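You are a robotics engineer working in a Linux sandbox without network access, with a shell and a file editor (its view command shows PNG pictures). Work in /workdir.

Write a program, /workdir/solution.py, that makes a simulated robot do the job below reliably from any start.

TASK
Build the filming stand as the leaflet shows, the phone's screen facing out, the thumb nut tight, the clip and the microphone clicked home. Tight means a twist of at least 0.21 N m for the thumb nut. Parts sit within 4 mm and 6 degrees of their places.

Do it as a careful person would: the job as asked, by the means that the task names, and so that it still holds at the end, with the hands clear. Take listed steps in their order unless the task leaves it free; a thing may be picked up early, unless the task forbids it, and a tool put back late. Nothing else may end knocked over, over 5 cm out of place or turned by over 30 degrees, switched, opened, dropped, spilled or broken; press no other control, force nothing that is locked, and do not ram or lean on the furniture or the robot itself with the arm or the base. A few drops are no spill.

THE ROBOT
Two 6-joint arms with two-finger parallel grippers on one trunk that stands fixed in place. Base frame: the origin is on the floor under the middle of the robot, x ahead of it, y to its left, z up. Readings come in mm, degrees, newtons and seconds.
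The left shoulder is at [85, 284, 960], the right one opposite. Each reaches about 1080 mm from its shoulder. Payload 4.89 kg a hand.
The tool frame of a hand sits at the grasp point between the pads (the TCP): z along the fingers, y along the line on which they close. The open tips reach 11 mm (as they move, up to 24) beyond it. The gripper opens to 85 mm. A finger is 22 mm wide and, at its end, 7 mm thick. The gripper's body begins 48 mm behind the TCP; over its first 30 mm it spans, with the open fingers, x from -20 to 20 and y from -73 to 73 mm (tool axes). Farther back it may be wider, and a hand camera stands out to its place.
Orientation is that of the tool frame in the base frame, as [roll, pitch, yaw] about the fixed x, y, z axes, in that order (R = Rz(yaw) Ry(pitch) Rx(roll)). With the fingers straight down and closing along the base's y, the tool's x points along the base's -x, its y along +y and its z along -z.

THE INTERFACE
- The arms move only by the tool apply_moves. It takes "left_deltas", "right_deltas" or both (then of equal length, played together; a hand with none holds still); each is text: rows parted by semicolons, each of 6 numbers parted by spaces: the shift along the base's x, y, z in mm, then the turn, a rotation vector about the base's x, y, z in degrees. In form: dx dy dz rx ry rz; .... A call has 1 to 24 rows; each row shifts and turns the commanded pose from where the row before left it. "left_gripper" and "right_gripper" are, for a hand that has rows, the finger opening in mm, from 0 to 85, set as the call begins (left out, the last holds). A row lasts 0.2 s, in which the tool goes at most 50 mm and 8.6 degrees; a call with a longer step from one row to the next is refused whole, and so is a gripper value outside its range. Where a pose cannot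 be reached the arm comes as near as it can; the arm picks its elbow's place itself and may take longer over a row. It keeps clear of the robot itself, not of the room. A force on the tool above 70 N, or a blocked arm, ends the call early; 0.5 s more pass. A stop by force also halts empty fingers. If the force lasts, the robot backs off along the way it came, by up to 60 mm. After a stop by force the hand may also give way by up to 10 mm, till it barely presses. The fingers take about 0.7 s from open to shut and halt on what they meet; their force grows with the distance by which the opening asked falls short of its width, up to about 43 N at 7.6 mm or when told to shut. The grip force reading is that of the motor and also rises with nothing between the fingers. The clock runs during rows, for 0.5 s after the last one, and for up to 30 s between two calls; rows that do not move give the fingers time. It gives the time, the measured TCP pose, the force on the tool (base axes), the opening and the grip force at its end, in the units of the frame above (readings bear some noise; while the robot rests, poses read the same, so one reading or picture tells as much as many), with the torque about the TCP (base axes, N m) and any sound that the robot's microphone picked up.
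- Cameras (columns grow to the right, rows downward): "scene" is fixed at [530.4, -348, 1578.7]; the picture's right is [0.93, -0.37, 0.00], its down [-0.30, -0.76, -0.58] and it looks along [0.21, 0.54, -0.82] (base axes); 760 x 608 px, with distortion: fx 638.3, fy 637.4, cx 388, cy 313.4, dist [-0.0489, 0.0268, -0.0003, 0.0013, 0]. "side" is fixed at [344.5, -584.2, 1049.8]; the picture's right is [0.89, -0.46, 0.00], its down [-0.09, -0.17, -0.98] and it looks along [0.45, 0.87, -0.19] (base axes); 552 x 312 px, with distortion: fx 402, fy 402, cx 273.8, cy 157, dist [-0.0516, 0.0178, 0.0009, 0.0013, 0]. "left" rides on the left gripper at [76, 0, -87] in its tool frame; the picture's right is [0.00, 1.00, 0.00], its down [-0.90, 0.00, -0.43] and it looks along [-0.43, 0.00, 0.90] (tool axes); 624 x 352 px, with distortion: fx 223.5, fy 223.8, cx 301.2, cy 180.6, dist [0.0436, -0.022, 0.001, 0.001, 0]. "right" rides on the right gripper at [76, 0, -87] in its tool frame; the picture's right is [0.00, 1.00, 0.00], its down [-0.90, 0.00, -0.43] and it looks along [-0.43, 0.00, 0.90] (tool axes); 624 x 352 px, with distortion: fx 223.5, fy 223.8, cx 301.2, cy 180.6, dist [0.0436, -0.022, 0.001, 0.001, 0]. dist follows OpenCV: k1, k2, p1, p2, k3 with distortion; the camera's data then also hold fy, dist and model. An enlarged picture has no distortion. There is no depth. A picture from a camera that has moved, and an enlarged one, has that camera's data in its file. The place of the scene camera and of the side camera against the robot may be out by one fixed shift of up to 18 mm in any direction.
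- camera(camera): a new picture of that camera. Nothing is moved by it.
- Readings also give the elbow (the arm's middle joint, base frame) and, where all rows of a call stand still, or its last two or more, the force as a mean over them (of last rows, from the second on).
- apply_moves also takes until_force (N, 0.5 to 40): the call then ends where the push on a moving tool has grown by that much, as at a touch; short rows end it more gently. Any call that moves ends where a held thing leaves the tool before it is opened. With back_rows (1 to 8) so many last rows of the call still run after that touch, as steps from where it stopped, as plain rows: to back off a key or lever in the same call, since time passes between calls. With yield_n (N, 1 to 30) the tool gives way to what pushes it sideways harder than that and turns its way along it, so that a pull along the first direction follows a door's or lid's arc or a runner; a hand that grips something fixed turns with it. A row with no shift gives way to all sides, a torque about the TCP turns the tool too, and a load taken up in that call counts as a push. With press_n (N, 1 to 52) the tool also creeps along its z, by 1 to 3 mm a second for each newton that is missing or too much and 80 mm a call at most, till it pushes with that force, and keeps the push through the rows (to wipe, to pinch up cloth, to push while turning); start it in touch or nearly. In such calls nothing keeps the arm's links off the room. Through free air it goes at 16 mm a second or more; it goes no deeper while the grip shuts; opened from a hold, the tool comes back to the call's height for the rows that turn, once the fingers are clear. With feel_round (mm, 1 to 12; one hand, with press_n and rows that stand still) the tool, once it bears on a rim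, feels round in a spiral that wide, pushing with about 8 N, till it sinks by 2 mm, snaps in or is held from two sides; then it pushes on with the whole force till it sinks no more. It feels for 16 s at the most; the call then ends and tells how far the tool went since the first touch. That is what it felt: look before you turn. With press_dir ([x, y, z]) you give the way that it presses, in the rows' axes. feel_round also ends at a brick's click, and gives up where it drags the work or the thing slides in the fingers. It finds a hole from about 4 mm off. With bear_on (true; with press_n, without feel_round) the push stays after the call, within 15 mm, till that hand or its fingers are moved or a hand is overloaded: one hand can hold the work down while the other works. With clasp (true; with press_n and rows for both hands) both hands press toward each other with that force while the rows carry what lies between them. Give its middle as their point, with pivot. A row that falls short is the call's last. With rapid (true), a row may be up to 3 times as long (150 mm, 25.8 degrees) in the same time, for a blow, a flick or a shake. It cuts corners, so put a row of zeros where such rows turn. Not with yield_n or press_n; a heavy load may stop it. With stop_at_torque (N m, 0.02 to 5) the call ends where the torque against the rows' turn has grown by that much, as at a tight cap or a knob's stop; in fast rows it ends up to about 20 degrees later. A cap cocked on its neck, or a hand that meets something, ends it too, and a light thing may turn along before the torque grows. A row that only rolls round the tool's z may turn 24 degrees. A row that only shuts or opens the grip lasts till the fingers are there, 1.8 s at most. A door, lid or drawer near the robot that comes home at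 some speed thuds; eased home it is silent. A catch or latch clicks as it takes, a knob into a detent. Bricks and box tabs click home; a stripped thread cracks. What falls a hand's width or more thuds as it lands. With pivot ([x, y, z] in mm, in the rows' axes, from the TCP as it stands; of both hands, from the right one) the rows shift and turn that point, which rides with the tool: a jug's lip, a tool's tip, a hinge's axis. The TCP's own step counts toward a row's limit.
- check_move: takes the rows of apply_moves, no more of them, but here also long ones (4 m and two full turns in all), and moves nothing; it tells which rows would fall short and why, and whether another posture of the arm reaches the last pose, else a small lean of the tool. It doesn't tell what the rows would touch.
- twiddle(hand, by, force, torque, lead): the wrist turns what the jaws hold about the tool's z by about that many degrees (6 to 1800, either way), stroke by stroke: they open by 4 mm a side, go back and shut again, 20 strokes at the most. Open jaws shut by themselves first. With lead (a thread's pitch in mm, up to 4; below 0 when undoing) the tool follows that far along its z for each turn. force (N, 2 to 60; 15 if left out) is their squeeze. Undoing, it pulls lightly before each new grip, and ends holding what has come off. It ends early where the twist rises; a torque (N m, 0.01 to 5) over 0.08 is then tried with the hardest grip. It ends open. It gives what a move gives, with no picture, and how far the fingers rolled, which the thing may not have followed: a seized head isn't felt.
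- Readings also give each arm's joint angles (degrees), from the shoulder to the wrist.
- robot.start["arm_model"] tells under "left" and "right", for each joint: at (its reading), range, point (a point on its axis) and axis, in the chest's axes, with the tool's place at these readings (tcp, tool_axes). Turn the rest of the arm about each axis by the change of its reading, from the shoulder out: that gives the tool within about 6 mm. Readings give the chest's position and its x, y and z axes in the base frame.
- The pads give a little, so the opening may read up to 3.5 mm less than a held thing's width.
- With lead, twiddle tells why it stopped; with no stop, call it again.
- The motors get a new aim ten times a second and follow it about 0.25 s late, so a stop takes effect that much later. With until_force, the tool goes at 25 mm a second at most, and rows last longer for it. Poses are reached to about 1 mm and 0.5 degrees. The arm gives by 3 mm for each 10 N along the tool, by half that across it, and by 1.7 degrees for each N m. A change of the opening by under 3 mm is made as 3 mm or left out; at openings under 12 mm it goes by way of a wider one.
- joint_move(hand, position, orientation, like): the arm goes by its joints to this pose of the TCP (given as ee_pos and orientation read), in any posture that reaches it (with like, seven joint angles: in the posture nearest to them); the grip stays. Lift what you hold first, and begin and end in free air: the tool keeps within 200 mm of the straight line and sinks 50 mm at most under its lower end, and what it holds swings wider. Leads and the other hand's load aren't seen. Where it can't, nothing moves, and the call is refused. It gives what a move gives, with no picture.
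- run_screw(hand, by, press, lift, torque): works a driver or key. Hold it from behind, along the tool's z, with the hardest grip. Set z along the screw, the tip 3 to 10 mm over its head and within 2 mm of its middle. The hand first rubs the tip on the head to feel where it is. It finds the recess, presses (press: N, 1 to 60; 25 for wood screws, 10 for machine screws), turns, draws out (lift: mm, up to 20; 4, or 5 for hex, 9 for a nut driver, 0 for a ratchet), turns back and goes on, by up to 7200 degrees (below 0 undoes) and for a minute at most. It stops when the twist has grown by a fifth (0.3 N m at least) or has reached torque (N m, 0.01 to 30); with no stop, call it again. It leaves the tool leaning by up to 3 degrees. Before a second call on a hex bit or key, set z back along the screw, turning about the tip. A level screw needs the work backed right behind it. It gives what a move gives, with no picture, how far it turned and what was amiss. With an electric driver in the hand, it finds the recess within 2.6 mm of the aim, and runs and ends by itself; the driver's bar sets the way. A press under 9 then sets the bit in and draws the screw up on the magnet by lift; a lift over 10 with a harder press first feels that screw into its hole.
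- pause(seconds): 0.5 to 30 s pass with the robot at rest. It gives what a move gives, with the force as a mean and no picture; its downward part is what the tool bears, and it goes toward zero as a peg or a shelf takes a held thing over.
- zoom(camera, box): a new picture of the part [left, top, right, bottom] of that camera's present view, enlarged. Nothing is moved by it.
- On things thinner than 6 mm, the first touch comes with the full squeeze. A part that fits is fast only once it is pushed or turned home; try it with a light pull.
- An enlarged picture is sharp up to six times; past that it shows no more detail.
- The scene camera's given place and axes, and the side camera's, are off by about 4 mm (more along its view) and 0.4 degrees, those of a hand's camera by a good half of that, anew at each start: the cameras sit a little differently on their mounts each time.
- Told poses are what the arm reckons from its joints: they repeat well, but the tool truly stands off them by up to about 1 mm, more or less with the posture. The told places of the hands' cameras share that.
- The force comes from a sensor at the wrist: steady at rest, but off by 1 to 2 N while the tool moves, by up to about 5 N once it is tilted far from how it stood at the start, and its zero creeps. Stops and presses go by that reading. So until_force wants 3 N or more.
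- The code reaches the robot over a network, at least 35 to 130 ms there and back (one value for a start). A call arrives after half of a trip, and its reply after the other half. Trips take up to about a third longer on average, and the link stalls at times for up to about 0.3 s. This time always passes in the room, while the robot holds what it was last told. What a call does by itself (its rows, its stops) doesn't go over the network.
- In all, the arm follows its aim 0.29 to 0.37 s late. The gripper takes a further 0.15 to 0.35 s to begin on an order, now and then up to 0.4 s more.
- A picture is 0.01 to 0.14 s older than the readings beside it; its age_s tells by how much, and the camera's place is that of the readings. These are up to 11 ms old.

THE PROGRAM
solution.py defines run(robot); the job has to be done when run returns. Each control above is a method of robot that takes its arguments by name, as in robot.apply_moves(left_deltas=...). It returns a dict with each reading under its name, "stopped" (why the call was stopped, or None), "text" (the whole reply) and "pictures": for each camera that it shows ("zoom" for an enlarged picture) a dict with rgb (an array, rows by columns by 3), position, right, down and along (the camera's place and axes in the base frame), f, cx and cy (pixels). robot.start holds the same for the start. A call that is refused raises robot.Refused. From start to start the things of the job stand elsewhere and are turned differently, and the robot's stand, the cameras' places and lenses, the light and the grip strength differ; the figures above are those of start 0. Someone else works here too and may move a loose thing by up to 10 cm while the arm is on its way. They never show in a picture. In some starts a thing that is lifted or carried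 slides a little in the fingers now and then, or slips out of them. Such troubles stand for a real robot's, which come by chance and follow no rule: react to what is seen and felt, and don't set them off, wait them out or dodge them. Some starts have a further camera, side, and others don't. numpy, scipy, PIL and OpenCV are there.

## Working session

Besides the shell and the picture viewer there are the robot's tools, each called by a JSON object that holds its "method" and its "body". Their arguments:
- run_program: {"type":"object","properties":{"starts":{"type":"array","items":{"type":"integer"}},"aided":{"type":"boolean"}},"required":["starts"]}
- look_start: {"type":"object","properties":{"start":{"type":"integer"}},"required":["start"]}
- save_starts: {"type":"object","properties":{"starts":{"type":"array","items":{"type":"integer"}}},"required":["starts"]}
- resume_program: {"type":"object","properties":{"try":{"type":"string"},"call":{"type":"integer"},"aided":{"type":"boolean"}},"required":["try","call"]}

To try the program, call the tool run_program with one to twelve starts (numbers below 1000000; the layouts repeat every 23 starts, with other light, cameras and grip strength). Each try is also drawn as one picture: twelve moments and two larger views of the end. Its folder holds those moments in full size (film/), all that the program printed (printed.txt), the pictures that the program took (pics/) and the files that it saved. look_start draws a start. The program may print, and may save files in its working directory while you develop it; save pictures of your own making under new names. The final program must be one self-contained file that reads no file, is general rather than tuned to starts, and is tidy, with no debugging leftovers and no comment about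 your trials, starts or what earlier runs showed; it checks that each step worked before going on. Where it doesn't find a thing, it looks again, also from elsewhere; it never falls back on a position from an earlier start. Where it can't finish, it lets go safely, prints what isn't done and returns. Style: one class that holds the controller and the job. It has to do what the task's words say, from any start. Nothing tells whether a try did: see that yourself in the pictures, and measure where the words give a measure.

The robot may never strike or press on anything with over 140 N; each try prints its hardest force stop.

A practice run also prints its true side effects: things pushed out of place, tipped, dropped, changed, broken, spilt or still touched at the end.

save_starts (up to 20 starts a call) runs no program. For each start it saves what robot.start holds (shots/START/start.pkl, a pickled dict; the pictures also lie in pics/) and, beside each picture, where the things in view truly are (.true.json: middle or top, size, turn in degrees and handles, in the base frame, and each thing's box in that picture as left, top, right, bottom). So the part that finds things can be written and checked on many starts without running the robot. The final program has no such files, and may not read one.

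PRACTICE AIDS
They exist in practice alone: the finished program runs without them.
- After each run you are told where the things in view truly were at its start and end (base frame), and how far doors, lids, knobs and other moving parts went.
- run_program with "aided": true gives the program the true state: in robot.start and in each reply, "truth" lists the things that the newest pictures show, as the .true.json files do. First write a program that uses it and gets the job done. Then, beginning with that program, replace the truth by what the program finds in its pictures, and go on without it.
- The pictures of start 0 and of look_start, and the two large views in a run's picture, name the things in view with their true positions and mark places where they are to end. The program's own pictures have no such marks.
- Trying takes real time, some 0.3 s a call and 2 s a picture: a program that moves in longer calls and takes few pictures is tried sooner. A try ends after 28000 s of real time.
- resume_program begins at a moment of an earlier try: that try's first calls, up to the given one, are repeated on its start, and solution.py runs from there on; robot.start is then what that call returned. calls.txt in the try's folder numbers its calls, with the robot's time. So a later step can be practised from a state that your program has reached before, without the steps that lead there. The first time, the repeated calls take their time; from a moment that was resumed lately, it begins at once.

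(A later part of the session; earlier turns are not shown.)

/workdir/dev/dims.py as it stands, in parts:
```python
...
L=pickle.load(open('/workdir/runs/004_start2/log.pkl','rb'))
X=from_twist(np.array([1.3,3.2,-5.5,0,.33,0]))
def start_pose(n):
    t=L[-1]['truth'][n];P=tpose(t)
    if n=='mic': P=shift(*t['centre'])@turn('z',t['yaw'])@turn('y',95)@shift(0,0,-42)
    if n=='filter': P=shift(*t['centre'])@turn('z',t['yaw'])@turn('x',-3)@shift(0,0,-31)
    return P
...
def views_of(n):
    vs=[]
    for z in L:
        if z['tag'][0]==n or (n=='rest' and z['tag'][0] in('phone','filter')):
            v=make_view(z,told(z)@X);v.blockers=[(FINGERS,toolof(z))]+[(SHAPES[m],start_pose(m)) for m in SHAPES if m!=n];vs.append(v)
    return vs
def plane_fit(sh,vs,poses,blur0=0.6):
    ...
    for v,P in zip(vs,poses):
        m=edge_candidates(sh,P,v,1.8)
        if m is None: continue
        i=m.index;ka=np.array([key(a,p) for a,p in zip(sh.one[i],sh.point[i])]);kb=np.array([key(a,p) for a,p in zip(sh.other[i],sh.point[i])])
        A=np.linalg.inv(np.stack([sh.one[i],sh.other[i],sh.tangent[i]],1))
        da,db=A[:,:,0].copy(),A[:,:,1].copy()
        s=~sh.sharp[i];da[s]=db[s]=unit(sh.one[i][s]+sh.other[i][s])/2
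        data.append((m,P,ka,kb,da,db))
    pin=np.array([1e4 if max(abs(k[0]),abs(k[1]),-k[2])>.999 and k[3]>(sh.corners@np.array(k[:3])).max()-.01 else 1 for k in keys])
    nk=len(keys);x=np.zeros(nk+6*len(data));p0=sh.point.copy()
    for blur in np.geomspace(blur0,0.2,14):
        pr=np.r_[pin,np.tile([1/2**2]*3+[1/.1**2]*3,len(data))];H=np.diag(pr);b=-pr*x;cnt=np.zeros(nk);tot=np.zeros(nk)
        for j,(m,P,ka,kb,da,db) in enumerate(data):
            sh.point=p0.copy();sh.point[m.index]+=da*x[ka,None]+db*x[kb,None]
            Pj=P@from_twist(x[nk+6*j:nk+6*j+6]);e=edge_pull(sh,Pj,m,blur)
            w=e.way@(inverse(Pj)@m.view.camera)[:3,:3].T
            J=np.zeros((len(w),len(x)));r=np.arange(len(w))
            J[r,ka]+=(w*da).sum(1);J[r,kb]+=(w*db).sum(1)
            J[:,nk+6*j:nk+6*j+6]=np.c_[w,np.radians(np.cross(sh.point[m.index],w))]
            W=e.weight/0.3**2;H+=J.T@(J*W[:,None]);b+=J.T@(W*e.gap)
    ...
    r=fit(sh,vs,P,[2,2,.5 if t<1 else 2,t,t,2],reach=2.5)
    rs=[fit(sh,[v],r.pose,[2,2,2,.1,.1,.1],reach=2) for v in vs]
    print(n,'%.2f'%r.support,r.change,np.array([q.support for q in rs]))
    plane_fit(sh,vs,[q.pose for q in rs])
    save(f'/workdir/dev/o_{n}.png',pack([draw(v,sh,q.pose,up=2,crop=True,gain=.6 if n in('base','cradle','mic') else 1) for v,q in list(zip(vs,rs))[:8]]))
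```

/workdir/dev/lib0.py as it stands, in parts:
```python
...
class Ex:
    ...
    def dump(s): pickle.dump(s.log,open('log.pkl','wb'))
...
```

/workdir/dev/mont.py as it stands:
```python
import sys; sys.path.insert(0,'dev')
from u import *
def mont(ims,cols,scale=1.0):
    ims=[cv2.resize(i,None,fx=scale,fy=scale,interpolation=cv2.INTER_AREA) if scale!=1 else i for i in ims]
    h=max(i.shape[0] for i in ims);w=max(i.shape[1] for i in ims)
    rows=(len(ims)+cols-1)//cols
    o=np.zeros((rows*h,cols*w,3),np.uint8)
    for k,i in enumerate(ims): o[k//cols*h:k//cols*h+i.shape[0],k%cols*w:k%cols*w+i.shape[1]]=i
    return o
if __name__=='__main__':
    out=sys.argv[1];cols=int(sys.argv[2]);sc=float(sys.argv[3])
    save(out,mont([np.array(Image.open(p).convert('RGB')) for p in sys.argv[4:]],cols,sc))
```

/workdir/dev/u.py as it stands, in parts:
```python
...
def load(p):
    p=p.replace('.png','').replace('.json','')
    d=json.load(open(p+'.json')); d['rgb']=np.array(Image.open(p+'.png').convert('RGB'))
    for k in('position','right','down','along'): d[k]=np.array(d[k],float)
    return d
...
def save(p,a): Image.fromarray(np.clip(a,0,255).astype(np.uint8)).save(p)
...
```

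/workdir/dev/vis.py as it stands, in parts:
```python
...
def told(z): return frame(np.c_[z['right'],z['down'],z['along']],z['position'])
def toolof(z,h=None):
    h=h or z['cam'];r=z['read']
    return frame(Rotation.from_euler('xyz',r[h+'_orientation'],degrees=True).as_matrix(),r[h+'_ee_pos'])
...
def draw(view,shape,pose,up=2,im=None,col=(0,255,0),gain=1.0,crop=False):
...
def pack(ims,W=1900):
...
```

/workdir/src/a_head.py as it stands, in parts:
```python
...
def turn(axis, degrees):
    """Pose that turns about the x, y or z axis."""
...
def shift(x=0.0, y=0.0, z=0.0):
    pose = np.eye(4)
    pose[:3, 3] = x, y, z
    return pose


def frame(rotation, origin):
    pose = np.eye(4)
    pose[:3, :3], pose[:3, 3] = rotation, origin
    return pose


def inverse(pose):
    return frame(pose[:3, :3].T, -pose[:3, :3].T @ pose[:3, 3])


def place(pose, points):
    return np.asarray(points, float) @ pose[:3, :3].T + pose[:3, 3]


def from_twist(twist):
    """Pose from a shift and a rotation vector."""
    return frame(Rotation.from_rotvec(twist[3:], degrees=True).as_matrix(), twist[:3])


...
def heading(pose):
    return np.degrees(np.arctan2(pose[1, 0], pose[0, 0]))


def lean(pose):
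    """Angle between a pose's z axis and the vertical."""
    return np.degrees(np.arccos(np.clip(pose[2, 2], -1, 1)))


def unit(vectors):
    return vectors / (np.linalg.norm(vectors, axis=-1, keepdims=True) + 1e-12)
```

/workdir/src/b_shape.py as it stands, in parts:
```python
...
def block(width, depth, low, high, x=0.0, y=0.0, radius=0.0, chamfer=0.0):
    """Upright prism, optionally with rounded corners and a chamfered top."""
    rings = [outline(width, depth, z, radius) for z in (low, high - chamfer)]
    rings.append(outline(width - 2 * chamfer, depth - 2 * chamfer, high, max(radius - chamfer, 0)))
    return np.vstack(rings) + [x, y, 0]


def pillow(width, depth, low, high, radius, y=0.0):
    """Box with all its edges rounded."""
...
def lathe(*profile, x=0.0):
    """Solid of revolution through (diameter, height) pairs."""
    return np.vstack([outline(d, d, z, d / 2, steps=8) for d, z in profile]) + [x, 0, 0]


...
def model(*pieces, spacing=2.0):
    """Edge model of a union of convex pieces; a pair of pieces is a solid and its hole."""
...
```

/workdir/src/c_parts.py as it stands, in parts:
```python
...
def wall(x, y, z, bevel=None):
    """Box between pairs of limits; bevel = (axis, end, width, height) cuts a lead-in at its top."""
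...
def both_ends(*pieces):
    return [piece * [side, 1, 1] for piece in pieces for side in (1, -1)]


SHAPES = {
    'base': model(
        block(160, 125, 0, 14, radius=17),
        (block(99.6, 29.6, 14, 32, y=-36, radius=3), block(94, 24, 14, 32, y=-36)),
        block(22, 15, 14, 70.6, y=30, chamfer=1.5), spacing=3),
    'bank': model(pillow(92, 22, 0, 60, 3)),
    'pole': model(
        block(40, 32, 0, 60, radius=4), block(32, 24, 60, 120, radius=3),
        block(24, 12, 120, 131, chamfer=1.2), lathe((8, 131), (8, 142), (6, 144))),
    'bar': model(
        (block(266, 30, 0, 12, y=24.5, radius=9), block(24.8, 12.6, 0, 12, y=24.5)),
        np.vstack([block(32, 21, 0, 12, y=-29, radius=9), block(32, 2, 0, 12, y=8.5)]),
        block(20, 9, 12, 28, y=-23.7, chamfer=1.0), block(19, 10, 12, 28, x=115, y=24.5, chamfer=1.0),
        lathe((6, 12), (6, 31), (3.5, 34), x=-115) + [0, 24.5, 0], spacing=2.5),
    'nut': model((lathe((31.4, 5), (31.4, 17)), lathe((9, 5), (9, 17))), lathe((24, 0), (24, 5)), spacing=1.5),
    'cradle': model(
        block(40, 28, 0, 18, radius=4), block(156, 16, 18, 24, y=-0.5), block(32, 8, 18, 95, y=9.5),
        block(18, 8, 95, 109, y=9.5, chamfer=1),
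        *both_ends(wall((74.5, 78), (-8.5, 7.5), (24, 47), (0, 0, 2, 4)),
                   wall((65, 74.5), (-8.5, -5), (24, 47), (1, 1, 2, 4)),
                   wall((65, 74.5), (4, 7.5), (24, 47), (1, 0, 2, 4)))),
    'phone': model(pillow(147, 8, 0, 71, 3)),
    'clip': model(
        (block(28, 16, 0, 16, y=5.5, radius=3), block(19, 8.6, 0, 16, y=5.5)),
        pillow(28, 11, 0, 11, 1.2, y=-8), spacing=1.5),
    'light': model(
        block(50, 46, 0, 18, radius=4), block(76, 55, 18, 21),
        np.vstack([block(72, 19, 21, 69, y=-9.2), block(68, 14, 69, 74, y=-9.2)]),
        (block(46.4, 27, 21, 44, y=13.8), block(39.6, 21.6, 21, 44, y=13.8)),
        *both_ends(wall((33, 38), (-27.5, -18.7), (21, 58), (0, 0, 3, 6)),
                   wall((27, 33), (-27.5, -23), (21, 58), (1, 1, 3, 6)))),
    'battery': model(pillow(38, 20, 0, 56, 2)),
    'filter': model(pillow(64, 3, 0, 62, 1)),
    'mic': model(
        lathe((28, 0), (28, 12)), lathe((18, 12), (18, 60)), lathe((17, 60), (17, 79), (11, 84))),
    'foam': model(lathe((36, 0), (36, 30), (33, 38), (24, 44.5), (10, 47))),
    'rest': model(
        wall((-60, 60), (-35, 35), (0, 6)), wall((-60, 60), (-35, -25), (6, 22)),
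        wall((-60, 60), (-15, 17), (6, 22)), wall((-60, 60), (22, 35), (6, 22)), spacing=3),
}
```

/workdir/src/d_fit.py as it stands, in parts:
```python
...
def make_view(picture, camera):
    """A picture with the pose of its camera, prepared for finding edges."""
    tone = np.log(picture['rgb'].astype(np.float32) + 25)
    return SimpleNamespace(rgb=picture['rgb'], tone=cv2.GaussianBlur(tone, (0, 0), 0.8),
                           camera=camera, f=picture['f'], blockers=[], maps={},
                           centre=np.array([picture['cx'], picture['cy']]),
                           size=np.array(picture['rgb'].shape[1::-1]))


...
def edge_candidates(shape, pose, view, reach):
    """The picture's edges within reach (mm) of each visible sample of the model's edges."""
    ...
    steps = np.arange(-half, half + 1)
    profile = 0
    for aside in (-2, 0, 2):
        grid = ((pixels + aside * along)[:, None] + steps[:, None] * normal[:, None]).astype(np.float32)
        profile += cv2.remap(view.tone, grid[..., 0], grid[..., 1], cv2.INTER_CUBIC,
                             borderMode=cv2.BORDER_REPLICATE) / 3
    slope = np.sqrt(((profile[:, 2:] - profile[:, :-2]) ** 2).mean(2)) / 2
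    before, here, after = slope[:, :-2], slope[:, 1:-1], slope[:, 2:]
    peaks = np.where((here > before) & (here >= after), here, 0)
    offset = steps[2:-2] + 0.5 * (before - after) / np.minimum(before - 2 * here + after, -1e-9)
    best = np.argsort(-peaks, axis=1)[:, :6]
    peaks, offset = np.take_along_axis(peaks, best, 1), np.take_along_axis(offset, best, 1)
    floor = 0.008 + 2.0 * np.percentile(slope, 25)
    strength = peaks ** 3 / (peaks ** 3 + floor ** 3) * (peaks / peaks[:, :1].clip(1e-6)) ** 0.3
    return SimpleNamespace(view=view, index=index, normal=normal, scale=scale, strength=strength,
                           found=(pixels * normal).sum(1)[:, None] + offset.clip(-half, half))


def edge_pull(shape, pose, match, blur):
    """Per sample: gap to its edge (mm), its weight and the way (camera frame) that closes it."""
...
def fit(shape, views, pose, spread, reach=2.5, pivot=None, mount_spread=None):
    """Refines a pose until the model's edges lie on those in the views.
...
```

View /workdir/dev/o_light.png

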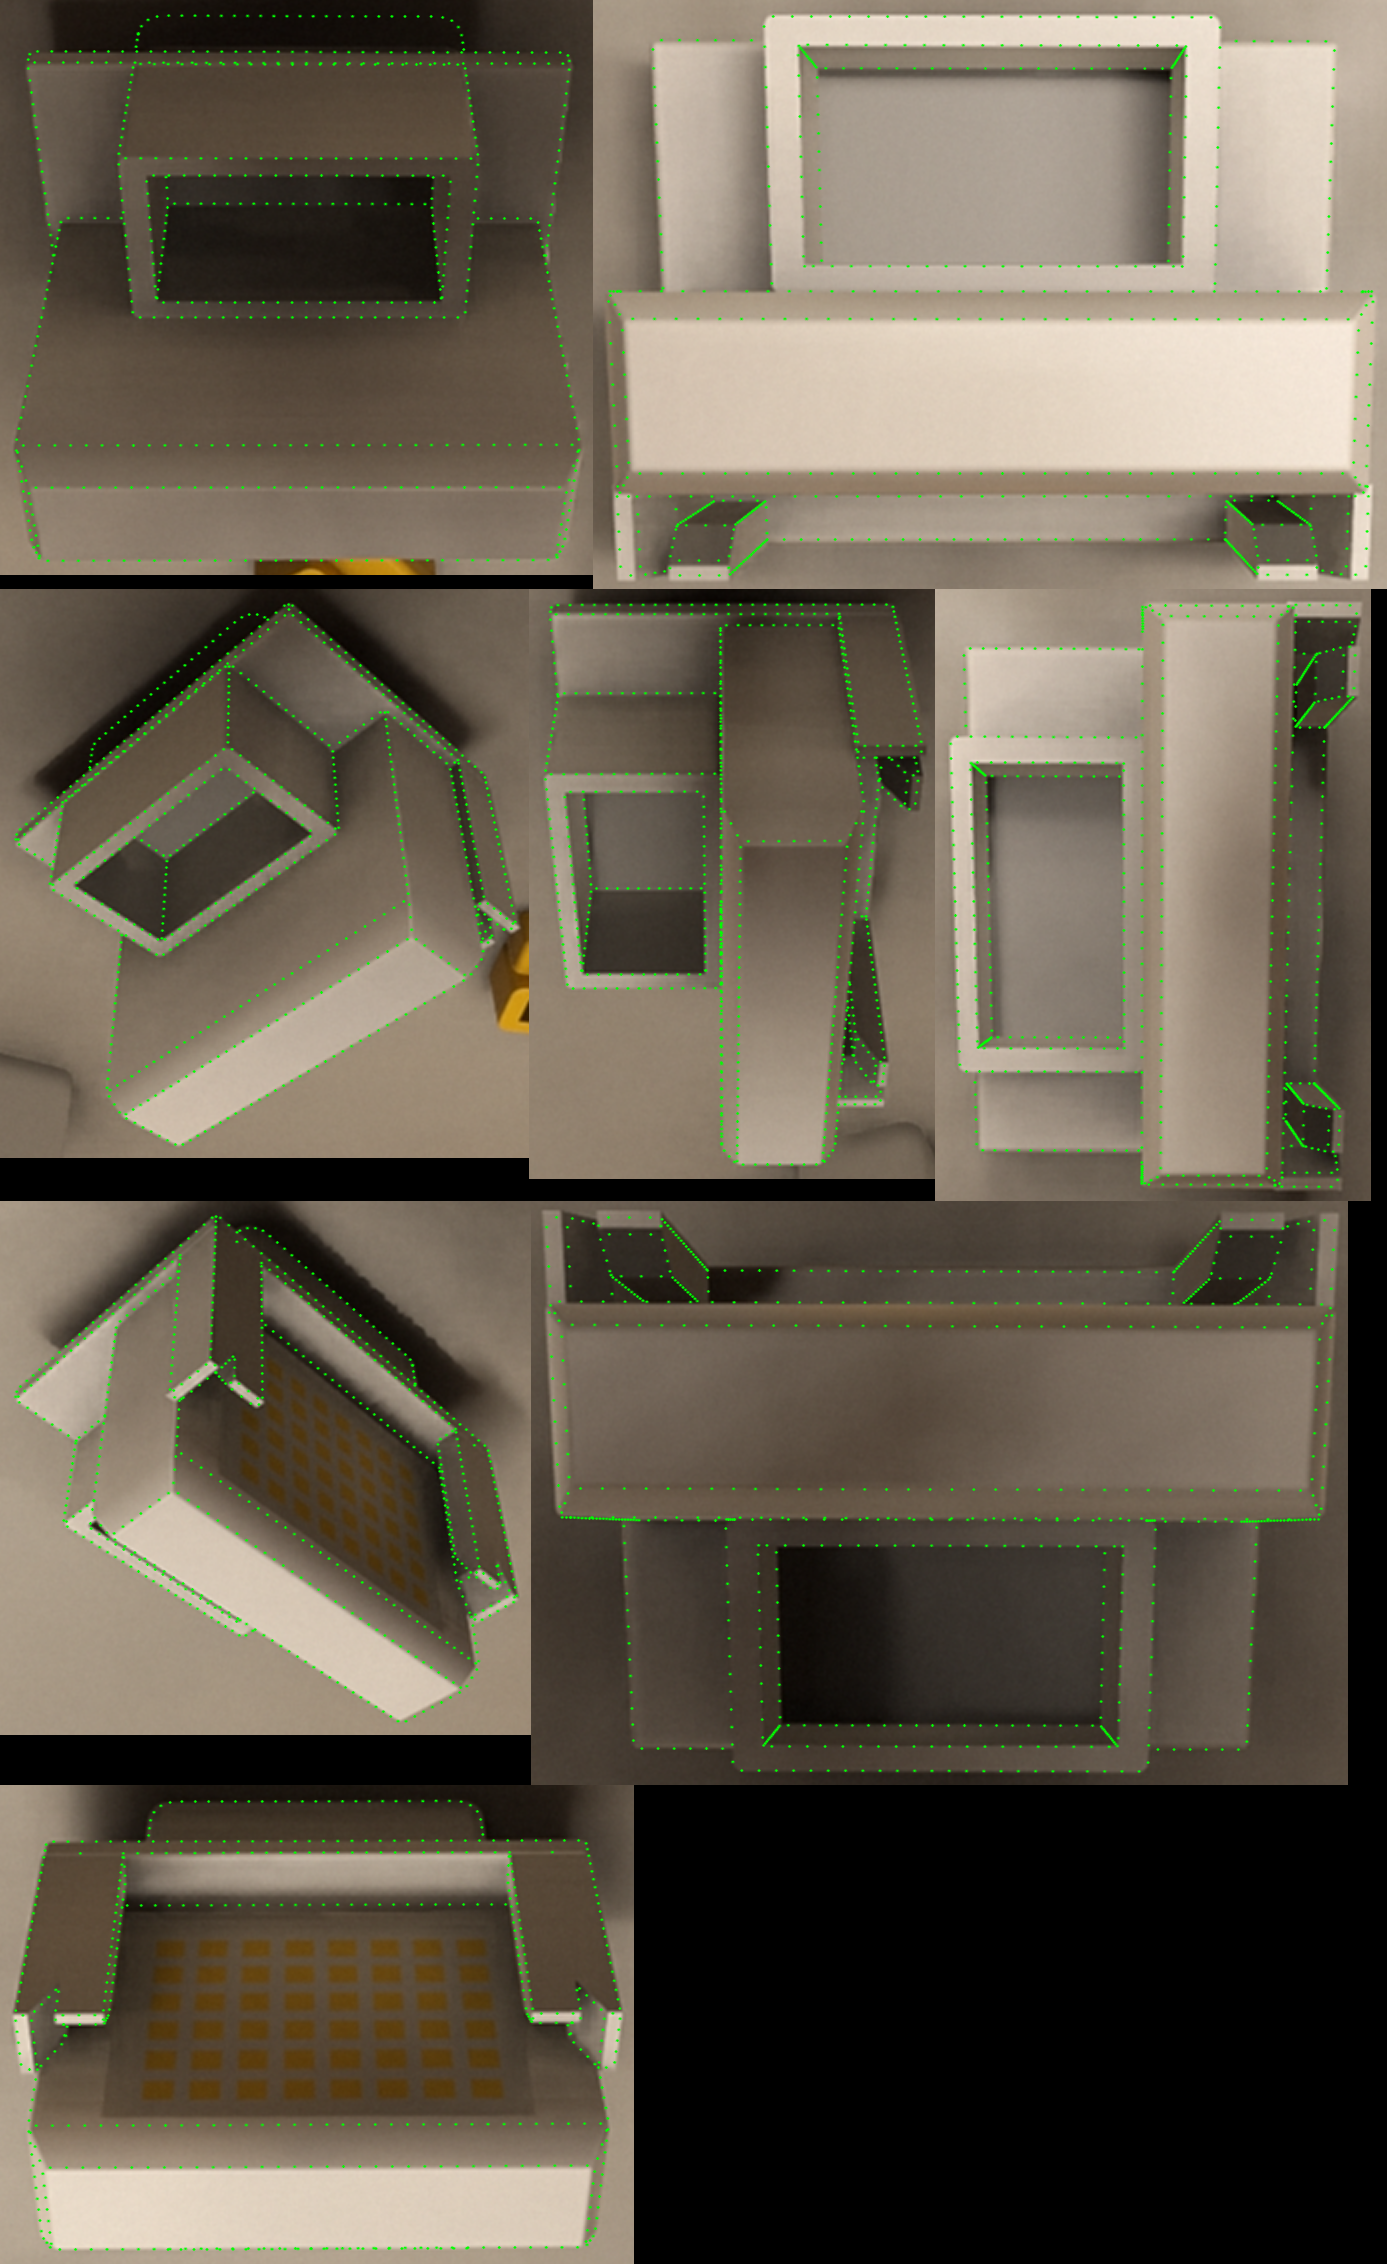

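```bash
cd /workdir; python3 - <<'EOF'
s=open('src/c_parts.py').read()
a=s.index("SHAPES = {")
s=s[:a]+'''SHAPES = {
    'base': model(
        block(160, 125, 0, 13.8, radius=18),
        (block(99.3, 29.4, 13.8, 31.4, y=-36, radius=3), block(94.1, 24.1, 13.8, 31.4, y=-36)),
        block(21.7, 14.7, 13.8, 68.9, y=30, chamfer=1.3), spacing=3),
    'bank': model(pillow(92, 22, 0, 60, 3)),
    'pole': model(
        block(40, 32, 0, 60.5, radius=4), block(32.4, 24.4, 60.5, 119.4, radius=3),
        block(24, 11.9, 119.4, 131.2, chamfer=1.0), lathe((8, 131.2), (8, 142), (6, 144))),
    'bar': model(
        (block(266, 29.7, 0, 11.8, y=24.65, radius=9), block(24.8, 12.3, 0, 11.8, y=24.6)),
        np.vstack([block(32, 21, 0, 11.8, y=-29, radius=8), block(32, 2, 0, 11.8, y=8.8)]),
        block(20, 9, 11.8, 28, y=-23.4, chamfer=1.0),
        block(19.5, 10, 11.8, 28, x=114.2, y=24.5, chamfer=1.0),
        lathe((6, 11.8), (6, 31), (3.5, 34), x=-114.2) + [0, 24.5, 0], spacing=2.5),
    'nut': model((lathe((31.4, 5), (31.4, 17)), lathe((9, 5), (9, 17))), lathe((24, 0), (24, 5)), spacing=1.5),
    'cradle': model(
        block(40.2, 28, 0, 17.5, radius=4), block(156, 16.8, 17.5, 23.4), block(31.5, 7.5, 17.5, 94.8, y=9.5),
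        block(17, 7, 94.8, 108.5, y=9.5, chamfer=1),
        *both_ends(wall((74.6, 78), (-8.4, 8.4), (23.4, 47.6), (0, 0, 2, 3)),
                   wall((64.7, 74.6), (-8.4, -4.7), (23.4, 47.6), (1, 1, 2, 3)),
                   wall((64.7, 74.6), (4.7, 8.4), (23.4, 47.6), (1, 0, 2, 3)))),
    'phone': model(pillow(147, 8, 0, 71, 3)),
    'clip': model(
        (block(28, 16, 0, 15.7, y=5.5, radius=3), block(18.9, 8.4, 0, 15.7, y=5.5)),
        pillow(28, 11, 0, 11, 1.2, y=-8), spacing=1.5),
    'light': model(
        block(50, 28, 0, 18, y=-8.7, radius=4), block(76, 55, 18, 21.1),
        np.vstack([block(71.7, 18.4, 21.1, 67.6, y=-8.6), block(66, 12.6, 67.6, 73.6, y=-8.6)]),
        (block(46.2, 27, 21.1, 43.7, y=14.1), block(39.2, 21.2, 21.1, 43.7, y=14.1)),
        *both_ends(wall((32.9, 38), (-27.5, -17.8), (21.1, 58), (0, 0, 3.3, 6)),
                   wall((26.85, 32.9), (-27.5, -22.5), (21.1, 58), (1, 1, 3.3, 6)))),
    'battery': model(pillow(38, 20, 0, 56, 2)),
    'filter': model(pillow(64, 3, 0, 62, 1)),
    'mic': model(
        lathe((28, 0), (28, 12)), lathe((18, 12), (18, 60)), lathe((17, 60), (17, 79), (11, 84))),
    'foam': model(lathe((36, 0), (36, 30), (33, 38), (24, 44.5), (10, 47))),
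    'rest': model(
        wall((-60, 60), (-35, 35), (0, 6)), wall((-60, 60), (-35, -25), (6, 22)),
        wall((-60, 60), (-15, 17), (6, 22)), wall((-60, 60), (22, 35), (6, 22)), spacing=3),
}

'''
open('src/c_parts.py','w').write(s)
EOF
cd dev; cat > cal2.py <<'EOF'
from dims import *
out=[]
for n in ['base','bar','light','pole','clip','battery','cradle','bank']:
    sh=SHAPES[n];vs=views_of(n);P=start_pose(n);zs=[z for z in L if z['tag'][0]==n]
    r=fit(sh,vs,P,[2,2,.5,.01,.01,2],reach=2.5)
    for v,z in zip(vs,zs):
        q=fit(sh,[v],r.pose,[2,2,2,.15,.15,.3],reach=2.5)
        q=fit(sh,[v],q.pose,[2,2,2,.15,.15,.3],reach=1.2)
        c=place(q.pose,sh.middle)
        out.append(dict(n=n,tag=z['tag'],local=place(inverse(v.camera),c),told=told(z),tool=toolof(z),q=np.delete(z['read']['right_joint angles'],2),sup=q.support,c=c,yaw=heading(q.pose)))
        if n in('base','bar','light'): print(z['tag'],'%.2f'%q.support,c-place(P,sh.middle),'%.2f'%(heading(q.pose)-heading(P)),out[-1]['q'])
pickle.dump(out,open('cal2.pkl','wb'))
EOF
python3 cal2.py
```

```text
('base', 180, 40) 0.81 [ 1.22 -1.    6.3 ] 0.16 [ -37.2   31.8   81.4   99.3   85.8 -163.8]
('base', 180, 0) 0.84 [-0.33  1.21  6.51] 0.13 [ -29.     8.1  116.4  133.5   94.2 -155.4]
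('base', 135, 45) 0.82 [-0.7  -1.73  5.61] 0.10 [ -46.9   25.1   94.4  107.3   74.9 -129.2]
('base', 90, 40) 0.82 [-2.69 -0.11  5.74] 0.18 [-47.1  12.  115.  128.6  75.6 -82.9]
('base', 90, 0) 0.83 [-0.73  1.23  6.69] 0.14 [-24.4  24.2  90.6 109.9  98.5 -60. ]
('base', 60, 45) 0.75 [-3.7   1.46  5.12] 0.24 [-47.    5.5 128.7 146.1  74.6 -51.5]
('base', 0, 0) 0.84 [-0.5   1.62  6.25] 0.13 [-36.3  27.   85.1 102.5  87.   17.6]
('base', 0, 40) 0.82 [-2.1   3.6   5.35] 0.14 [-27.3   9.  122.5 144.6  96.3  25.8]
('base', 315, 45) 0.84 [0.09 4.64 5.55] 0.09 [-17.1  19.8 107.1 129.9 109.4  81.4]
('base', 270, 0) 0.87 [0.16 1.58 6.46] 0.13 [-43.6  10.9 110.9 123.7  80.2 100.5]
('base', 270, 40) 0.79 [1.98 2.86 5.9 ] 0.12 [-22.1  28.5  88.4 109.  102.2 122.8]
('base', 225, 45) 0.81 [2.56 0.7  5.65] 0.16 [-27.9  38.8  70.5  90.7  96.3 162. ]
('bar', 225, 45) 0.62 [4.01 0.52 4.76] -0.09 [-10.2  42.3  64.8  87.7  93.2 171.3]
('bar', 270, 40) 0.70 [2.16 2.33 4.4 ] -0.01 [ -2.7  33.   80.8 103.5 100.4 134.5]
('bar', 270, 0) 0.69 [0.14 0.91 3.96] -0.05 [-22.7   9.5 112.9 126.6  80.8 113.7]
('bar', 315, 45) 0.70 [-0.    3.47  2.91] 0.04 [  4.3  24.4  99.2 121.9 109.4  95.6]
('bar', 0, 40) 0.68 [-1.73  2.67  3.13] -0.03 [ -3.4  11.3 119.2 141.4  99.8  41.7]
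('bar', 0, 0) 0.63 [-0.38  1.17  3.38] -0.15 [-18.   26.1  86.3 103.8  85.4  27.8]
('bar', 60, 45) 0.69 [-3.19 -0.17  3.42] -0.02 [-24.5   3.8 132.4 151.6  78.2 -36.7]
('bar', 90, 0) 0.69 [-0.37  0.44  4.32] -0.05 [ -5.4  26.5  86.3 106.4  97.6 -48.8]
('bar', 90, 40) 0.72 [-1.91 -1.25  3.79] 0.06 [-27.5   9.5 119.5 133.8  76.2 -70.9]
('bar', 135, 45) 0.72 [-0.24 -2.48  3.83] 0.00 [ -29.5   22.9   99.   112.3   73.1 -119.9]
('bar', 180, 0) 0.69 [0.72 0.34 2.95] -0.01 [  -6.7   10.5  112.6  130.9   96.3 -141. ]
('bar', 180, 40) 0.63 [ 2.15 -1.41  3.89] -0.13 [ -19.7   32.3   81.2  100.5   83.7 -154.3]
('light', 270, 40) 0.60 [ 2.59 -0.56  5.07] -0.37 [ -10.    46.1   61.4   94.3   84.  -154.7]
('light', 270, 0) 0.60 [0.11 0.7  4.58] -0.27 [  -1.4   24.7   94.8  127.5   95.9 -145.6]
('light', 225, 45) 0.59 [ 0.89 -2.49  4.5 ] 0.03 [ -17.1   38.4   76.7  106.1   72.8 -117.4]
('light', 180, 40) 0.59 [-1.38 -0.91  4.37] -0.16 [-14.7  29.1  96.  130.3  76.5 -67.9]
('light', 180, 0) 0.58 [0.21 0.88 4.51] -0.26 [  0.4  42.   62.6  98.6  97.9 -53.1]
('light', 135, 45) 0.60 [-2.98  0.8   3.85] -0.20 [-10.2  23.3 110.4 152.   83.8 -18.2]
('light', 90, 0) 0.62 [0.23 1.09 4.86] -0.24 [-10.   44.8  62.9  98.8  85.5  25.8]
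('light', 90, 40) 0.52 [-1.79  2.82  3.68] -0.15 [  0.8  22.  101.1 134.9  98.5  36.2]
('light', 60, 45) 0.56 [-0.92  4.28  3.86] -0.16 [  8.3  29.2  89.5 124.4 108.7  73.2]
('light', 0, 0) 0.62 [0.24 1.24 4.01] -0.24 [-14.2  28.1  95.  126.9  80.8 112.1]
('light', 0, 40) 0.58 [1.87 2.78 3.66] -0.19 [  3.   47.1  53.7  91.5 101.3 130.1]
```

```bash
cd /workdir/dev; cat > cal3.py <<'EOF'
from vis import *
from scipy.optimize import least_squares
D=pickle.load(open('cal2.pkl','rb'));names=sorted({d['n'] for d in D})
Kn=frame(np.c_[[0,1,0],[-.9026,0,-.4305],[-.4305,0,.9026]],[76,0,-87])
def fk(q,dl=np.zeros(6)):
    return shift(60,-420,960)@turn('z',q[0])@turn('y',q[1])@shift(0,0,425+dl[0])@turn('y',q[2])@shift(0,134+dl[2],392+dl[1])@turn('y',-q[3])@shift(100+dl[3],0,0)@turn('x',-q[4])@frame([[-1,0,0],[0,0,1],[0,1,0]],[0,0,0])@turn('z',q[5])@shift(0,0,242)
print('fk vs tool',np.array([fk(d['q'])[:3,3]-d['tool'][:3,3] for d in D]).mean(0),np.array([fk(d['q'])[:3,3]-d['tool'][:3,3] for d in D]).std(0))
E=np.array([(d['told']@inverse(Kn))[:3,3]-d['tool'][:3,3] for d in D]);print('cam vs tool',E.mean(0),E.std(0))
for mode in('told','tool'):
  for useq in(0,1):
    def res(x,full=False):
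        X=from_twist(x[:6]);r=[]
        for d in D:
            k=12+4*names.index(d['n']);C=d['told'] if mode=='told' else d['tool']@Kn
            C=fk(d['q']+x[6:12])@inverse(fk(d['q']))@C@X
            l=place(inverse(C),x[k:k+3]);m=d['local']*(1+x[k+3]);u=unit(m);e=l-m;a=e@u
            r.append(np.r_[(e-a*u)[:2]/.2,a/.6])
        if full: return np.array(r)*[.2,.2,.6]
        return np.r_[np.ravel(r),x[6:12]/(.3 if useq else 1e-5)]
    x0=np.r_[np.zeros(12),np.ravel([[*[d['c'] for d in D if d['n']==n][0],0] for n in names])]
    s=least_squares(res,x0,loss='soft_l1');x=s.x;sd=np.sqrt(np.diag(np.linalg.inv(s.jac.T@s.jac)))
    print(mode,useq,'X',x[:6],sd[:6],'dq',x[6:12],'rms',res(x,1).std(0))
    if useq:
      for i,n in enumerate(names): print('   ',n,x[12+4*i:15+4*i],'scale %.4f'%(1+x[15+4*i]))
EOF
python3 cal3.py
```

```text
fk vs tool [ 0.01 -0.    0.06] [0.24 0.35 0.38]
cam vs tool [ 0.68  0.48 -1.09] [0.26 0.27 0.19]
told 0 X [ 1.59  0.55  2.23 -0.17  0.24 -0.  ] [0.29 0.61 1.52 0.08 0.06 0.05] dq [-0. -0. -0.  0.  0.  0.] rms [0.16 0.19 0.83]
told 1 X [ 1.53  0.24  2.63 -0.19  0.25  0.05] [0.48 0.6  1.49 0.07 0.14 0.28] dq [ 0.    0.08 -0.04  0.1   0.04  0.03] rms [0.15 0.15 0.79]
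    bank [ 240.4  -688.62  767.55] scale 0.9813
    bar [ 648.72 -418.79  754.  ] scale 0.9944
    base [ 606.1  -617.26  773.28] scale 0.9952
    battery [ 466.97 -531.16  765.63] scale 0.9744
    clip [ 679.08 -308.69  745.36] scale 0.9845
    cradle [ 522.97 -812.81  791.48] scale 0.9929
    light [ 763.02 -360.27  774.03] scale 0.9941
    pole [ 812.43 -226.49  810.51] scale 0.9809
tool 0 X [ 1.65  0.94  1.91 -0.18  0.17  0.2 ] [0.31 0.58 1.47 0.07 0.07 0.05] dq [ 0. -0. -0.  0.  0. -0.] rms [0.18 0.18 0.81]
tool 1 X [ 1.57  0.62  1.92 -0.22  0.19  0.22] [0.49 0.58 1.47 0.07 0.14 0.28] dq [-0.   -0.04 -0.06  0.02  0.01 -0.01] rms [0.16 0.16 0.79]
    bank [ 240.16 -689.24  769.79] scale 0.9831
    bar [ 648.56 -419.27  756.65] scale 0.9964
    base [ 605.86 -617.75  775.98] scale 0.9969
    battery [ 466.59 -531.62  767.96] scale 0.9765
    clip [ 678.56 -309.03  748.04] scale 0.9864
    cradle [ 522.64 -813.34  794.21] scale 0.9947
    light [ 762.59 -360.8   776.83] scale 0.9965
    pole [ 811.8  -226.89  813.68] scale 0.9821
```

```bash
cd /workdir; python3 - <<'EOF'
s=open('src/d_fit.py').read()
s=s.replace("""    tone = np.log(picture['rgb'].astype(np.float32) + 25)
    return SimpleNamespace(rgb=picture['rgb'], tone=cv2.GaussianBlur(tone, (0, 0), 0.8),
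                           camera=camera, f=picture['f'], blockers=[], maps={},""","""    tone = cv2.GaussianBlur(picture['rgb'].astype(np.float32), (0, 0), 0.8)
    return SimpleNamespace(rgb=picture['rgb'], tone=tone, camera=camera, f=picture['f'],
                           blockers=[], maps={},""")
s=s.replace("""    peaks = np.where((here > before) & (here >= after), here, 0)
""","""    contrast = here / (profile[:, 2:-2].mean(2) + 25)
    peaks = np.where((here > before) & (here >= after), contrast, 0)
""").replace("np.percentile(slope, 25)","np.percentile(contrast, 25)")
open('src/d_fit.py','w').write(s)
s=open('dev/dims.py').read()
s=s.replace("X=from_twist(np.array([1.3,3.2,-5.5,0,.33,0]))","Kn=frame(np.c_[[0,1,0],[-.9026,0,-.4305],[-.4305,0,.9026]],[76,0,-87])\nX=from_twist(np.array([1.6,0.8,1.9,-.19,.18,.2]))")
s=s.replace("told(z)@X","toolof(z)@Kn@X").replace("1e4 if max(abs(k[0]),abs(k[1]),-k[2])>.999 and","1e4 if -k[2]>.999 and").replace("[1/2**2]*3+[1/.1**2]*3,len","[1/.2**2]*3+[1/.05**2]*3,len")
s=s.replace("rs=[fit(sh,[v],r.pose,[2,2,2,.1,.1,.1],reach=2) for v in vs]","rs=[fit(sh,[v],r.pose,[.2,.2,.2,.05,.05,.05],reach=1.2) for v in vs]").replace("[q.pose for q in rs])\n","[r.pose for q in rs])\n")
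open('dev/dims.py','w').write(s)
EOF
cd dev; python3 dims.py base bar pole cradle light clip battery bank
```

```text
base 0.69 [-0.82  0.86  0.96  0.    0.01 -0.03] [0.79 0.8  0.8  0.81 0.79 0.73 0.8  0.79 0.77 0.84 0.76 0.75]
   x --80→-79.69 (383/449) | --49.65→-49.42 (71/116) | --47.05→-46.86 (140/190) | --10.85→-10.81 (161/265) | +10.85→10.84 (176/265) | +47.05→46.94 (142/188) | +49.65→49.50 (66/116) | +80→79.71 (414/444)
   y --62.5→-62.35 (483/513) | --50.7→-50.60 (361/466) | --48.05→-48.03 (568/705) | +-23.95→-23.93 (399/490) | +-21.3→-21.26 (472/656) | -22.65→22.51 (230/367) | +37.35→37.17 (151/266) | +62.5→62.17 (540/587)
   z --0→0.00 (436/532) | -13.8→13.89 (861/1014) | +13.8→13.84 (1879/2011) | +31.4→31.36 (1454/1954) | +68.9→68.42 (183/249)
   o [ 0.    0.71  0.71 74.21] -0.41 (87/158) | [ 0.2   0.98  0.   73.39] -0.22 (39/44) | [ 0.56  0.83  0.   89.1 ] -0.29 (39/44) | [ 0.71  0.    0.71 55.47] -0.23 (60/118) | [ 0.83  0.56  0.   93.93] -0.28 (37/44)
bar 0.58 [-0.38 -0.01 -0.79  0.03  0.01 -0.27] [0.61 0.64 0.6  0.66 0.61 0.57 0.66 0.63 0.66 0.69 0.59 0.6 ]
   x --133→-132.51 (39/68) | --119.04→-118.60 (8/8) | --114.23→-113.77 (15/16) | +-113.07→-112.68 (9/10) | +-108.26→-107.58 (16/18) | --16→-15.89 (166/246) | --12.4→-12.40 (81/113) | --10→-10.26 (58/120) | +10→9.91 (59/122) | +12.4→12.40 (87/113) | +16→15.98 (162/249) | -104.45→104.23 (103/211) | +123.95→123.31 (68/129) | +133→132.59 (31/67)
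   y --39.5→-39.20 (48/82) | --27.9→-27.58 (97/181) | +-18.9→-19.35 (120/240) | -9.8→9.93 (1286/1831) | +9.8→9.53 (10/19) | -10.2→10.22 (32/35) | +16.17→16.25 (32/37) | -18.45→18.38 (135/161) | -19.5→19.50 (130/279) | +29.5→29.44 (85/204) | +30.75→30.62 (167/223) | -32.59→32.56 (8/9) | +38.56→38.24 (8/9) | +39.5→39.35 (1004/1459)
   z --0→-0.00 (1114/1452) | -11.8→11.52 (153/307) | +11.8→11.91 (2266/3407) | +28→27.94 (338/473) | +34→33.82 (27/48)
   o [ 0.   -0.71  0.71  5.3 ] -0.33 (89/184) | [ 0.   -0.71  0.71 38.82] +0.22 (114/197) | [0.   0.71 0.71 5.73] +0.24 (144/197) | [ 0.    0.71  0.71 39.95] -0.36 (114/184) | [ 0.2  -0.98  0.   14.58] +0.22 (20/38) | [ 0.56 -0.83  0.   38.48] -0.21 (24/32) | [ 0.56 -0.83  0.   62.09] +0.25 (20/27) | [ 0.71  0.    0.71 26.16] -0.42 (46/92) | [  0.71   0.     0.71 106.74] -0.70 (42/80)
pole 0.44 [-0.95 -0.08 -0.72 -0.01  0.01  0.11] [0.51 0.53 0.43 0.51 0.39 0.57 0.53 0.54]
   x --20→-19.50 (53/104) | --16.2→-15.95 (84/109) | --12→-11.70 (54/88) | --3.98→-3.91 (7/8) | --3.98→-3.91 (7/8) | +3.98→3.99 (6/8) | +3.98→3.89 (6/8) | +12→11.88 (46/89) | +16.2→16.00 (88/110) | +20→19.56 (77/104)
   y --16→-15.56 (112/160) | --12.2→-11.92 (98/145) | --5.95→-5.89 (77/113) | --3.98→-3.80 (12/13) | --3.98→-3.90 (7/8) | +3.98→3.90 (6/10) | +3.98→3.88 (10/15) | +5.95→5.81 (143/176) | +12.2→12.12 (113/174) | +16→15.78 (112/181)
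   z --0→-0.00 (71/142) | -60.5→60.48 (39/112) | +60.5→62.69 (209/363) | -119.4→119.91 (61/74) | +119.4→119.75 (290/373) | -131.2→131.56 (25/36) | +131.2→131.35 (169/227) | +144→144.00 (63/75)
   o [ 0.   -0.71  0.71 96.27] -0.32 (103/156) | [ 0.    0.71  0.71 96.27] +0.74 (142/192) | [ 0.56 -0.83  0.   17.93] -0.41 (32/34) | [ 0.56 -0.83  0.   22.79] -0.70 (25/36) | [  0.71   0.     0.71 100.55] -0.22 (38/89) | [ 0.83 -0.56  0.   19.03] -0.32 (33/34) | [ 0.83 -0.56  0.   23.89] -0.60 (25/36) | [ 0.83  0.56  0.   19.03] -0.25 (27/35) | [ 0.98  0.2   0.   17.68] -0.28 (32/35)
cradle 0.57 [-0.8   0.39 -0.53  0.01  0.   -0.13] [0.63 0.6  0.66 0.65 0.53 0.71 0.59 0.65 0.67 0.53 0.68 0.64]
   x --78→-77.67 (244/284) | --74.6→-74.06 (96/220) | +-74.6→-74.09 (63/94) | +-64.7→-64.34 (306/396) | --20.1→-19.94 (28/44) | --15.75→-15.69 (336/453) | --8.5→-8.85 (61/118) | +8.5→9.01 (63/117) | +15.75→15.77 (349/455) | +20.1→20.04 (23/41) | -64.7→64.39 (328/435) | -74.6→74.09 (47/92) | +74.6→74.21 (103/219) | +78→77.72 (248/283)
   y --14→-13.94 (218/229) | --8.4→-8.40 (1147/1445) | +-4.7→-4.58 (270/463) | -4.7→4.71 (292/467) | -5.75→5.65 (399/585) | -6→6.72 (142/246) | +8.4→8.40 (919/1150) | +13→12.89 (108/167) | +13.25→13.35 (403/534) | +14→14.01 (91/125)
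   z --0→0.00 (144/166) | -17.5→18.14 (376/523) | +17.5→17.40 (277/339) | -23.4→23.84 (179/243) | +23.4→23.30 (911/1171) | +47.6→47.36 (719/973) | -94.8→94.53 (53/125) | +94.8→94.20 (199/339) | +108.5→107.86 (183/240)
   o [ 0.   -0.83  0.55 20.83] +0.21 (191/304) | [ 0.   -0.71  0.71 71.77] -0.30 (158/202) | [ 0.    0.71  0.71 85.21] +0.20 (132/186) | [ 0.    0.83  0.55 20.83] +0.30 (158/291) | [ 0.71  0.    0.71 82.02] -0.25 (45/84) | [  0.83   0.     0.55 -37.33] +0.58 (112/195)
light 0.51 [-0.26  0.42 -0.73 -0.   -0.   -0.43] [0.58 0.53 0.59 0.57 0.54 0.57 0.59 0.54 0.55 0.53 0.55]
   x --38→-37.77 (250/343) | --35.85→-35.67 (124/234) | --32.9→-32.66 (34/51) | +-32.9→-32.53 (11/34) | +-26.85→-26.65 (126/166) | --23.1→-22.92 (144/174) | --19.6→-19.46 (137/181) | +19.6→19.55 (138/166) | +23.1→22.99 (150/223) | -26.85→26.75 (126/173) | -32.9→32.69 (13/24) | +32.9→32.80 (47/64) | +35.85→35.72 (148/286) | +38→37.88 (325/432)
   y --27.5→-27.28 (601/796) | --22.7→-22.61 (62/63) | +-22.5→-22.35 (114/167) | --17.8→-18.17 (295/500) | +-17.8→-17.59 (69/145) | -0.6→0.68 (153/212) | +0.6→0.74 (345/576) | -3.5→3.52 (188/224) | +24.7→24.62 (269/299) | +27.5→27.34 (144/192) | +27.6→27.51 (256/356)
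   z --0→0.00 (79/80) | -18→17.83 (284/327) | -21.1→21.84 (358/574) | +21.1→21.06 (413/578) | +43.7→43.47 (997/1121) | +58→57.47 (281/346) | +73.6→73.05 (704/864)
   o [0.   0.88 0.48 5.34] -0.35 (152/190) | [ 0.88  0.    0.48 -3.77] -0.22 (63/89) | [ 0.9   0.    0.43 61.39] +0.35 (105/228)
clip 0.63 [-0.37 -0.07 -0.55 -0.    0.   -0.52] [0.7  0.66 0.68 0.67 0.74 0.74 0.72 0.71 0.74 0.7 ]
   x --14→-13.81 (126/136) | --9.45→-9.39 (70/101) | +9.45→9.42 (86/120) | +14→13.82 (124/131)
   y --13.5→-13.41 (71/74) | --2.5→-2.44 (129/159) | -1.3→1.29 (162/184) | +9.7→9.68 (141/204) | +13.5→13.35 (192/201)
   z --0→0.00 (151/216) | +15.7→15.49 (850/915)
   o [ 0.   -0.83 -0.56 10.74] +0.69 (49/51) | [0.   0.56 0.83 7.27] +0.35 (43/51) | [0.   0.83 0.56 3.55] +0.39 (44/51)
battery 0.44 [-0.   -0.11 -1.29  0.   -0.   -0.42] [0.48 0.69 0.66 0.5  0.44 0.56 0.57 0.55 0.73 0.5 ]
   x --19→-18.94 (89/92) | +19→18.86 (82/92)
   y --10→-9.80 (91/94) | +10→9.84 (89/94)
   z 
   o [ 0.   -0.98  0.2  20.34] -0.31 (67/68) | [ 0.   -0.83 -0.56  7.5 ] -0.56 (34/51) | [ 0.   -0.56 -0.83  4.74] -1.35 (18/34) | [ 0.    0.83 -0.56  7.5 ] -0.92 (36/51) | [ 0.    0.98 -0.2   9.42] -0.24 (21/34) | [ 0.    0.98  0.2  20.34] -0.26 (64/68) | [ 0.2  -0.98  0.   13.12] -0.60 (26/27) | [ 0.2   0.98  0.   13.12] -0.47 (26/27) | [ 0.56 -0.83  0.   18.06] -0.40 (51/53) | [ 0.56  0.83  0.   18.06] -0.39 (51/53) | [ 0.83 -0.56  0.   20.54] -0.43 (52/53) | [ 0.83  0.56  0.   20.54] -0.45 (51/53) | [ 0.98 -0.2   0.   20.2 ] -0.41 (23/27) | [ 0.98  0.2   0.   20.2 ] -0.29 (23/27)
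bank 0.43 [-0.09  0.76 -1.77  0.   -0.   -0.2 ] [0.58 0.5  0.37 0.67 0.47 0.41 0.45 0.59]
   x 
   y --11→-10.15 (201/269) | +11→10.61 (165/269)
   z 
   o [ 0.   -0.98  0.2  21.91] -0.38 (156/216) | [ 0.    0.56  0.83 54.78] +0.21 (38/43) | [ 0.    0.83  0.56 41.26] +0.21 (38/43) | [ 0.2  -0.98  0.   19.18] -0.30 (22/29) | [ 0.2   0.98  0.   19.18] -0.50 (44/56) | [ 0.56 -0.83  0.   33.48] -0.70 (26/28) | [ 0.56  0.83  0.   33.48] -0.45 (18/28) | [ 0.83 -0.56  0.   43.14] -0.69 (48/54) | [ 0.98 -0.2   0.   46.68] -0.60 (21/27)
```

```bash
cd /workdir/dev; sed -i 's/\[1.6,0.8,1.9,/[1.6,0.8,1.3,/' dims.py; cat > par.py <<'EOF'
from dims import *
def score(n,sh,vs,P,tilt):
    r=fit(sh,vs,P,[1,1,1 if tilt>1 else .05,tilt,tilt,1],reach=1.2);e=[];w=[]
    for v in vs:
        q=fit(sh,[v],r.pose,[.2,.2,.2,.03,.03,.03],reach=1.0);m=edge_candidates(sh,q.pose,v,1.5)
        if m is None: continue
        p=edge_pull(sh,q.pose,m,.3);e.append(p.support*p.length);w.append(p.length)
    return np.concatenate(e).sum()/np.concatenate(w).sum(),r.pose
def opt(n,f,x,steps=(.6,.3,.15),tilt=.01):
    vs=views_of(n)[:10];x=np.array(x,float);P=fit(f(*x),vs,start_pose(n),[2,2,2 if tilt>1 else .05,tilt,tilt,2],reach=3).pose
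    best,P=score(n,f(*x),vs,P,tilt)
    for st in steps:
        for i in range(len(x)):
            for sg in(1,-1):
                while True:
                    y=x.copy();y[i]+=sg*st
                    try: s,Q=score(n,f(*y),vs,P,tilt)
                    except Exception: break
                    if s>best+1e-3: best,x,P=s,y,Q
                    else: break
    print(n,'%.2f'%best,x,'pose',P[:3,3],'lean %.1f'%lean(P),flush=True)
    save(f'o_{n}.png',pack([draw(v,f(*x),P,up=2 if n in('nut','clip','pole') else 1,crop=True) for v in vs[:6]]))
J={
'bank':lambda:opt('bank',lambda a,b,c,r:model(pillow(a,b,0,c,r),spacing=3),[92,22,60,4]),
'battery':lambda:opt('battery',lambda a,b,c,r:model(pillow(a,b,0,c,r),spacing=3),[38,20,56,3]),
'phone':lambda:opt('phone',lambda a,b,c,r:model(pillow(a,b,0,c,r),spacing=4),[147,8,71,3],tilt=3),
'filter':lambda:opt('filter',lambda a,b,c,r:model(pillow(a,b,0,c,r),spacing=3),[64,3,62,1],tilt=3,steps=(.3,.15)),
'mic':lambda:opt('mic',lambda a,b,c,d,e,f,g,h:model(lathe((a,0),(a,b)),lathe((c,b),(c,d)),lathe((e,d),(e,f),(g,h)),spacing=3),[28,12,17.4,58,16.5,79,11,84],tilt=3),
'foam':lambda:opt('foam',lambda a,b,c,d,e,f,g,h:model(lathe((a,0),(a,b),(c,d),(e,f),(g,h)),spacing=3),[36,30,33,38,24,44.5,10,47],steps=(1,.5,.2)),
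'nut':lambda:opt('nut',lambda a,b,c,d,e:model((lathe((a,b),(a,c)),lathe((d,b),(d,c))),lathe((e,0),(e,b))),[31.4,4,17,9,26]),
'pole':lambda:opt('pole',lambda a,b,c,d,e,f,g,h:model(block(a,b,0,c,radius=d),block(31.9,24,c,119.8,radius=e),block(23.7,11.8,119.8,131.4,chamfer=f),lathe((7.85,131.4),(7.85,g),(h,144)),spacing=3),[39.6,31.6,63,5,3,1.2,142,6]),
'clip':lambda:opt('clip',lambda a,b,c,d:model((block(27.8,15.9,0,15.6,y=5.5,radius=a),block(18.9,8.4,0,15.6,y=5.5)),pillow(27.8,d,0,b,c,y=-13.45+d/2)),[3,11,1.2,11]),
}
for n in sys.argv[1:]: J[n]()
EOF
(timeout 560 python3 par.py bank battery phone filter nut & timeout 560 python3 par.py clip mic foam pole; wait)
```

```text
bank 0.75 [91.85 21.7  60.3   4.  ] pose [ 239.8  -688.34  738.98] lean 0.0
clip 0.90 [ 3.  11.6  1.8 11.6] pose [ 677.61 -309.04  739.49] lean 0.0
battery 0.96 [38.   19.55 55.7   3.  ] pose [ 465.85 -531.05  739.77] lean 0.0
phone 0.69 [147.    7.4  70.7   3. ] pose [ 398.03 -665.39  745.52] lean 0.2
mic 0.79 [27.7 11.7 18.  57.7 17.1 79.9 12.2 83.7] pose [ 500.35 -403.4   754.25] lean 94.6
filter 0.79 [64.3   2.7  61.85  0.7 ] pose [ 416.11 -700.39  744.1 ] lean 1.5
nut 0.85 [31.7   5.35 17.    9.3  26.  ] pose [ 308.67 -602.52  739.45] lean 0.0
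foam 0.66 [36.  30.  33.  38.  24.  44.7 10.  47. ] pose [ 823.47 -475.88  739.54] lean 0.0
pole 0.68 [ 39.6   31.6   62.4    4.4    3.     1.35 141.4    6.  ] pose [ 810.85 -227.05  739.1 ] lean 0.1
```

```bash
cd /workdir/dev; python3 - <<'EOF'
from vis import *
from PIL import Image
ims=[np.array(Image.open(f'o_{n}.png')) for n in('foam','nut','mic')]
ims[1]=ims[1][:470,:1500]
save('v.png',pack([ims[0][:,:1100],ims[2][:,:800],ims[1]]))
EOF
```

```text
(no output)
```

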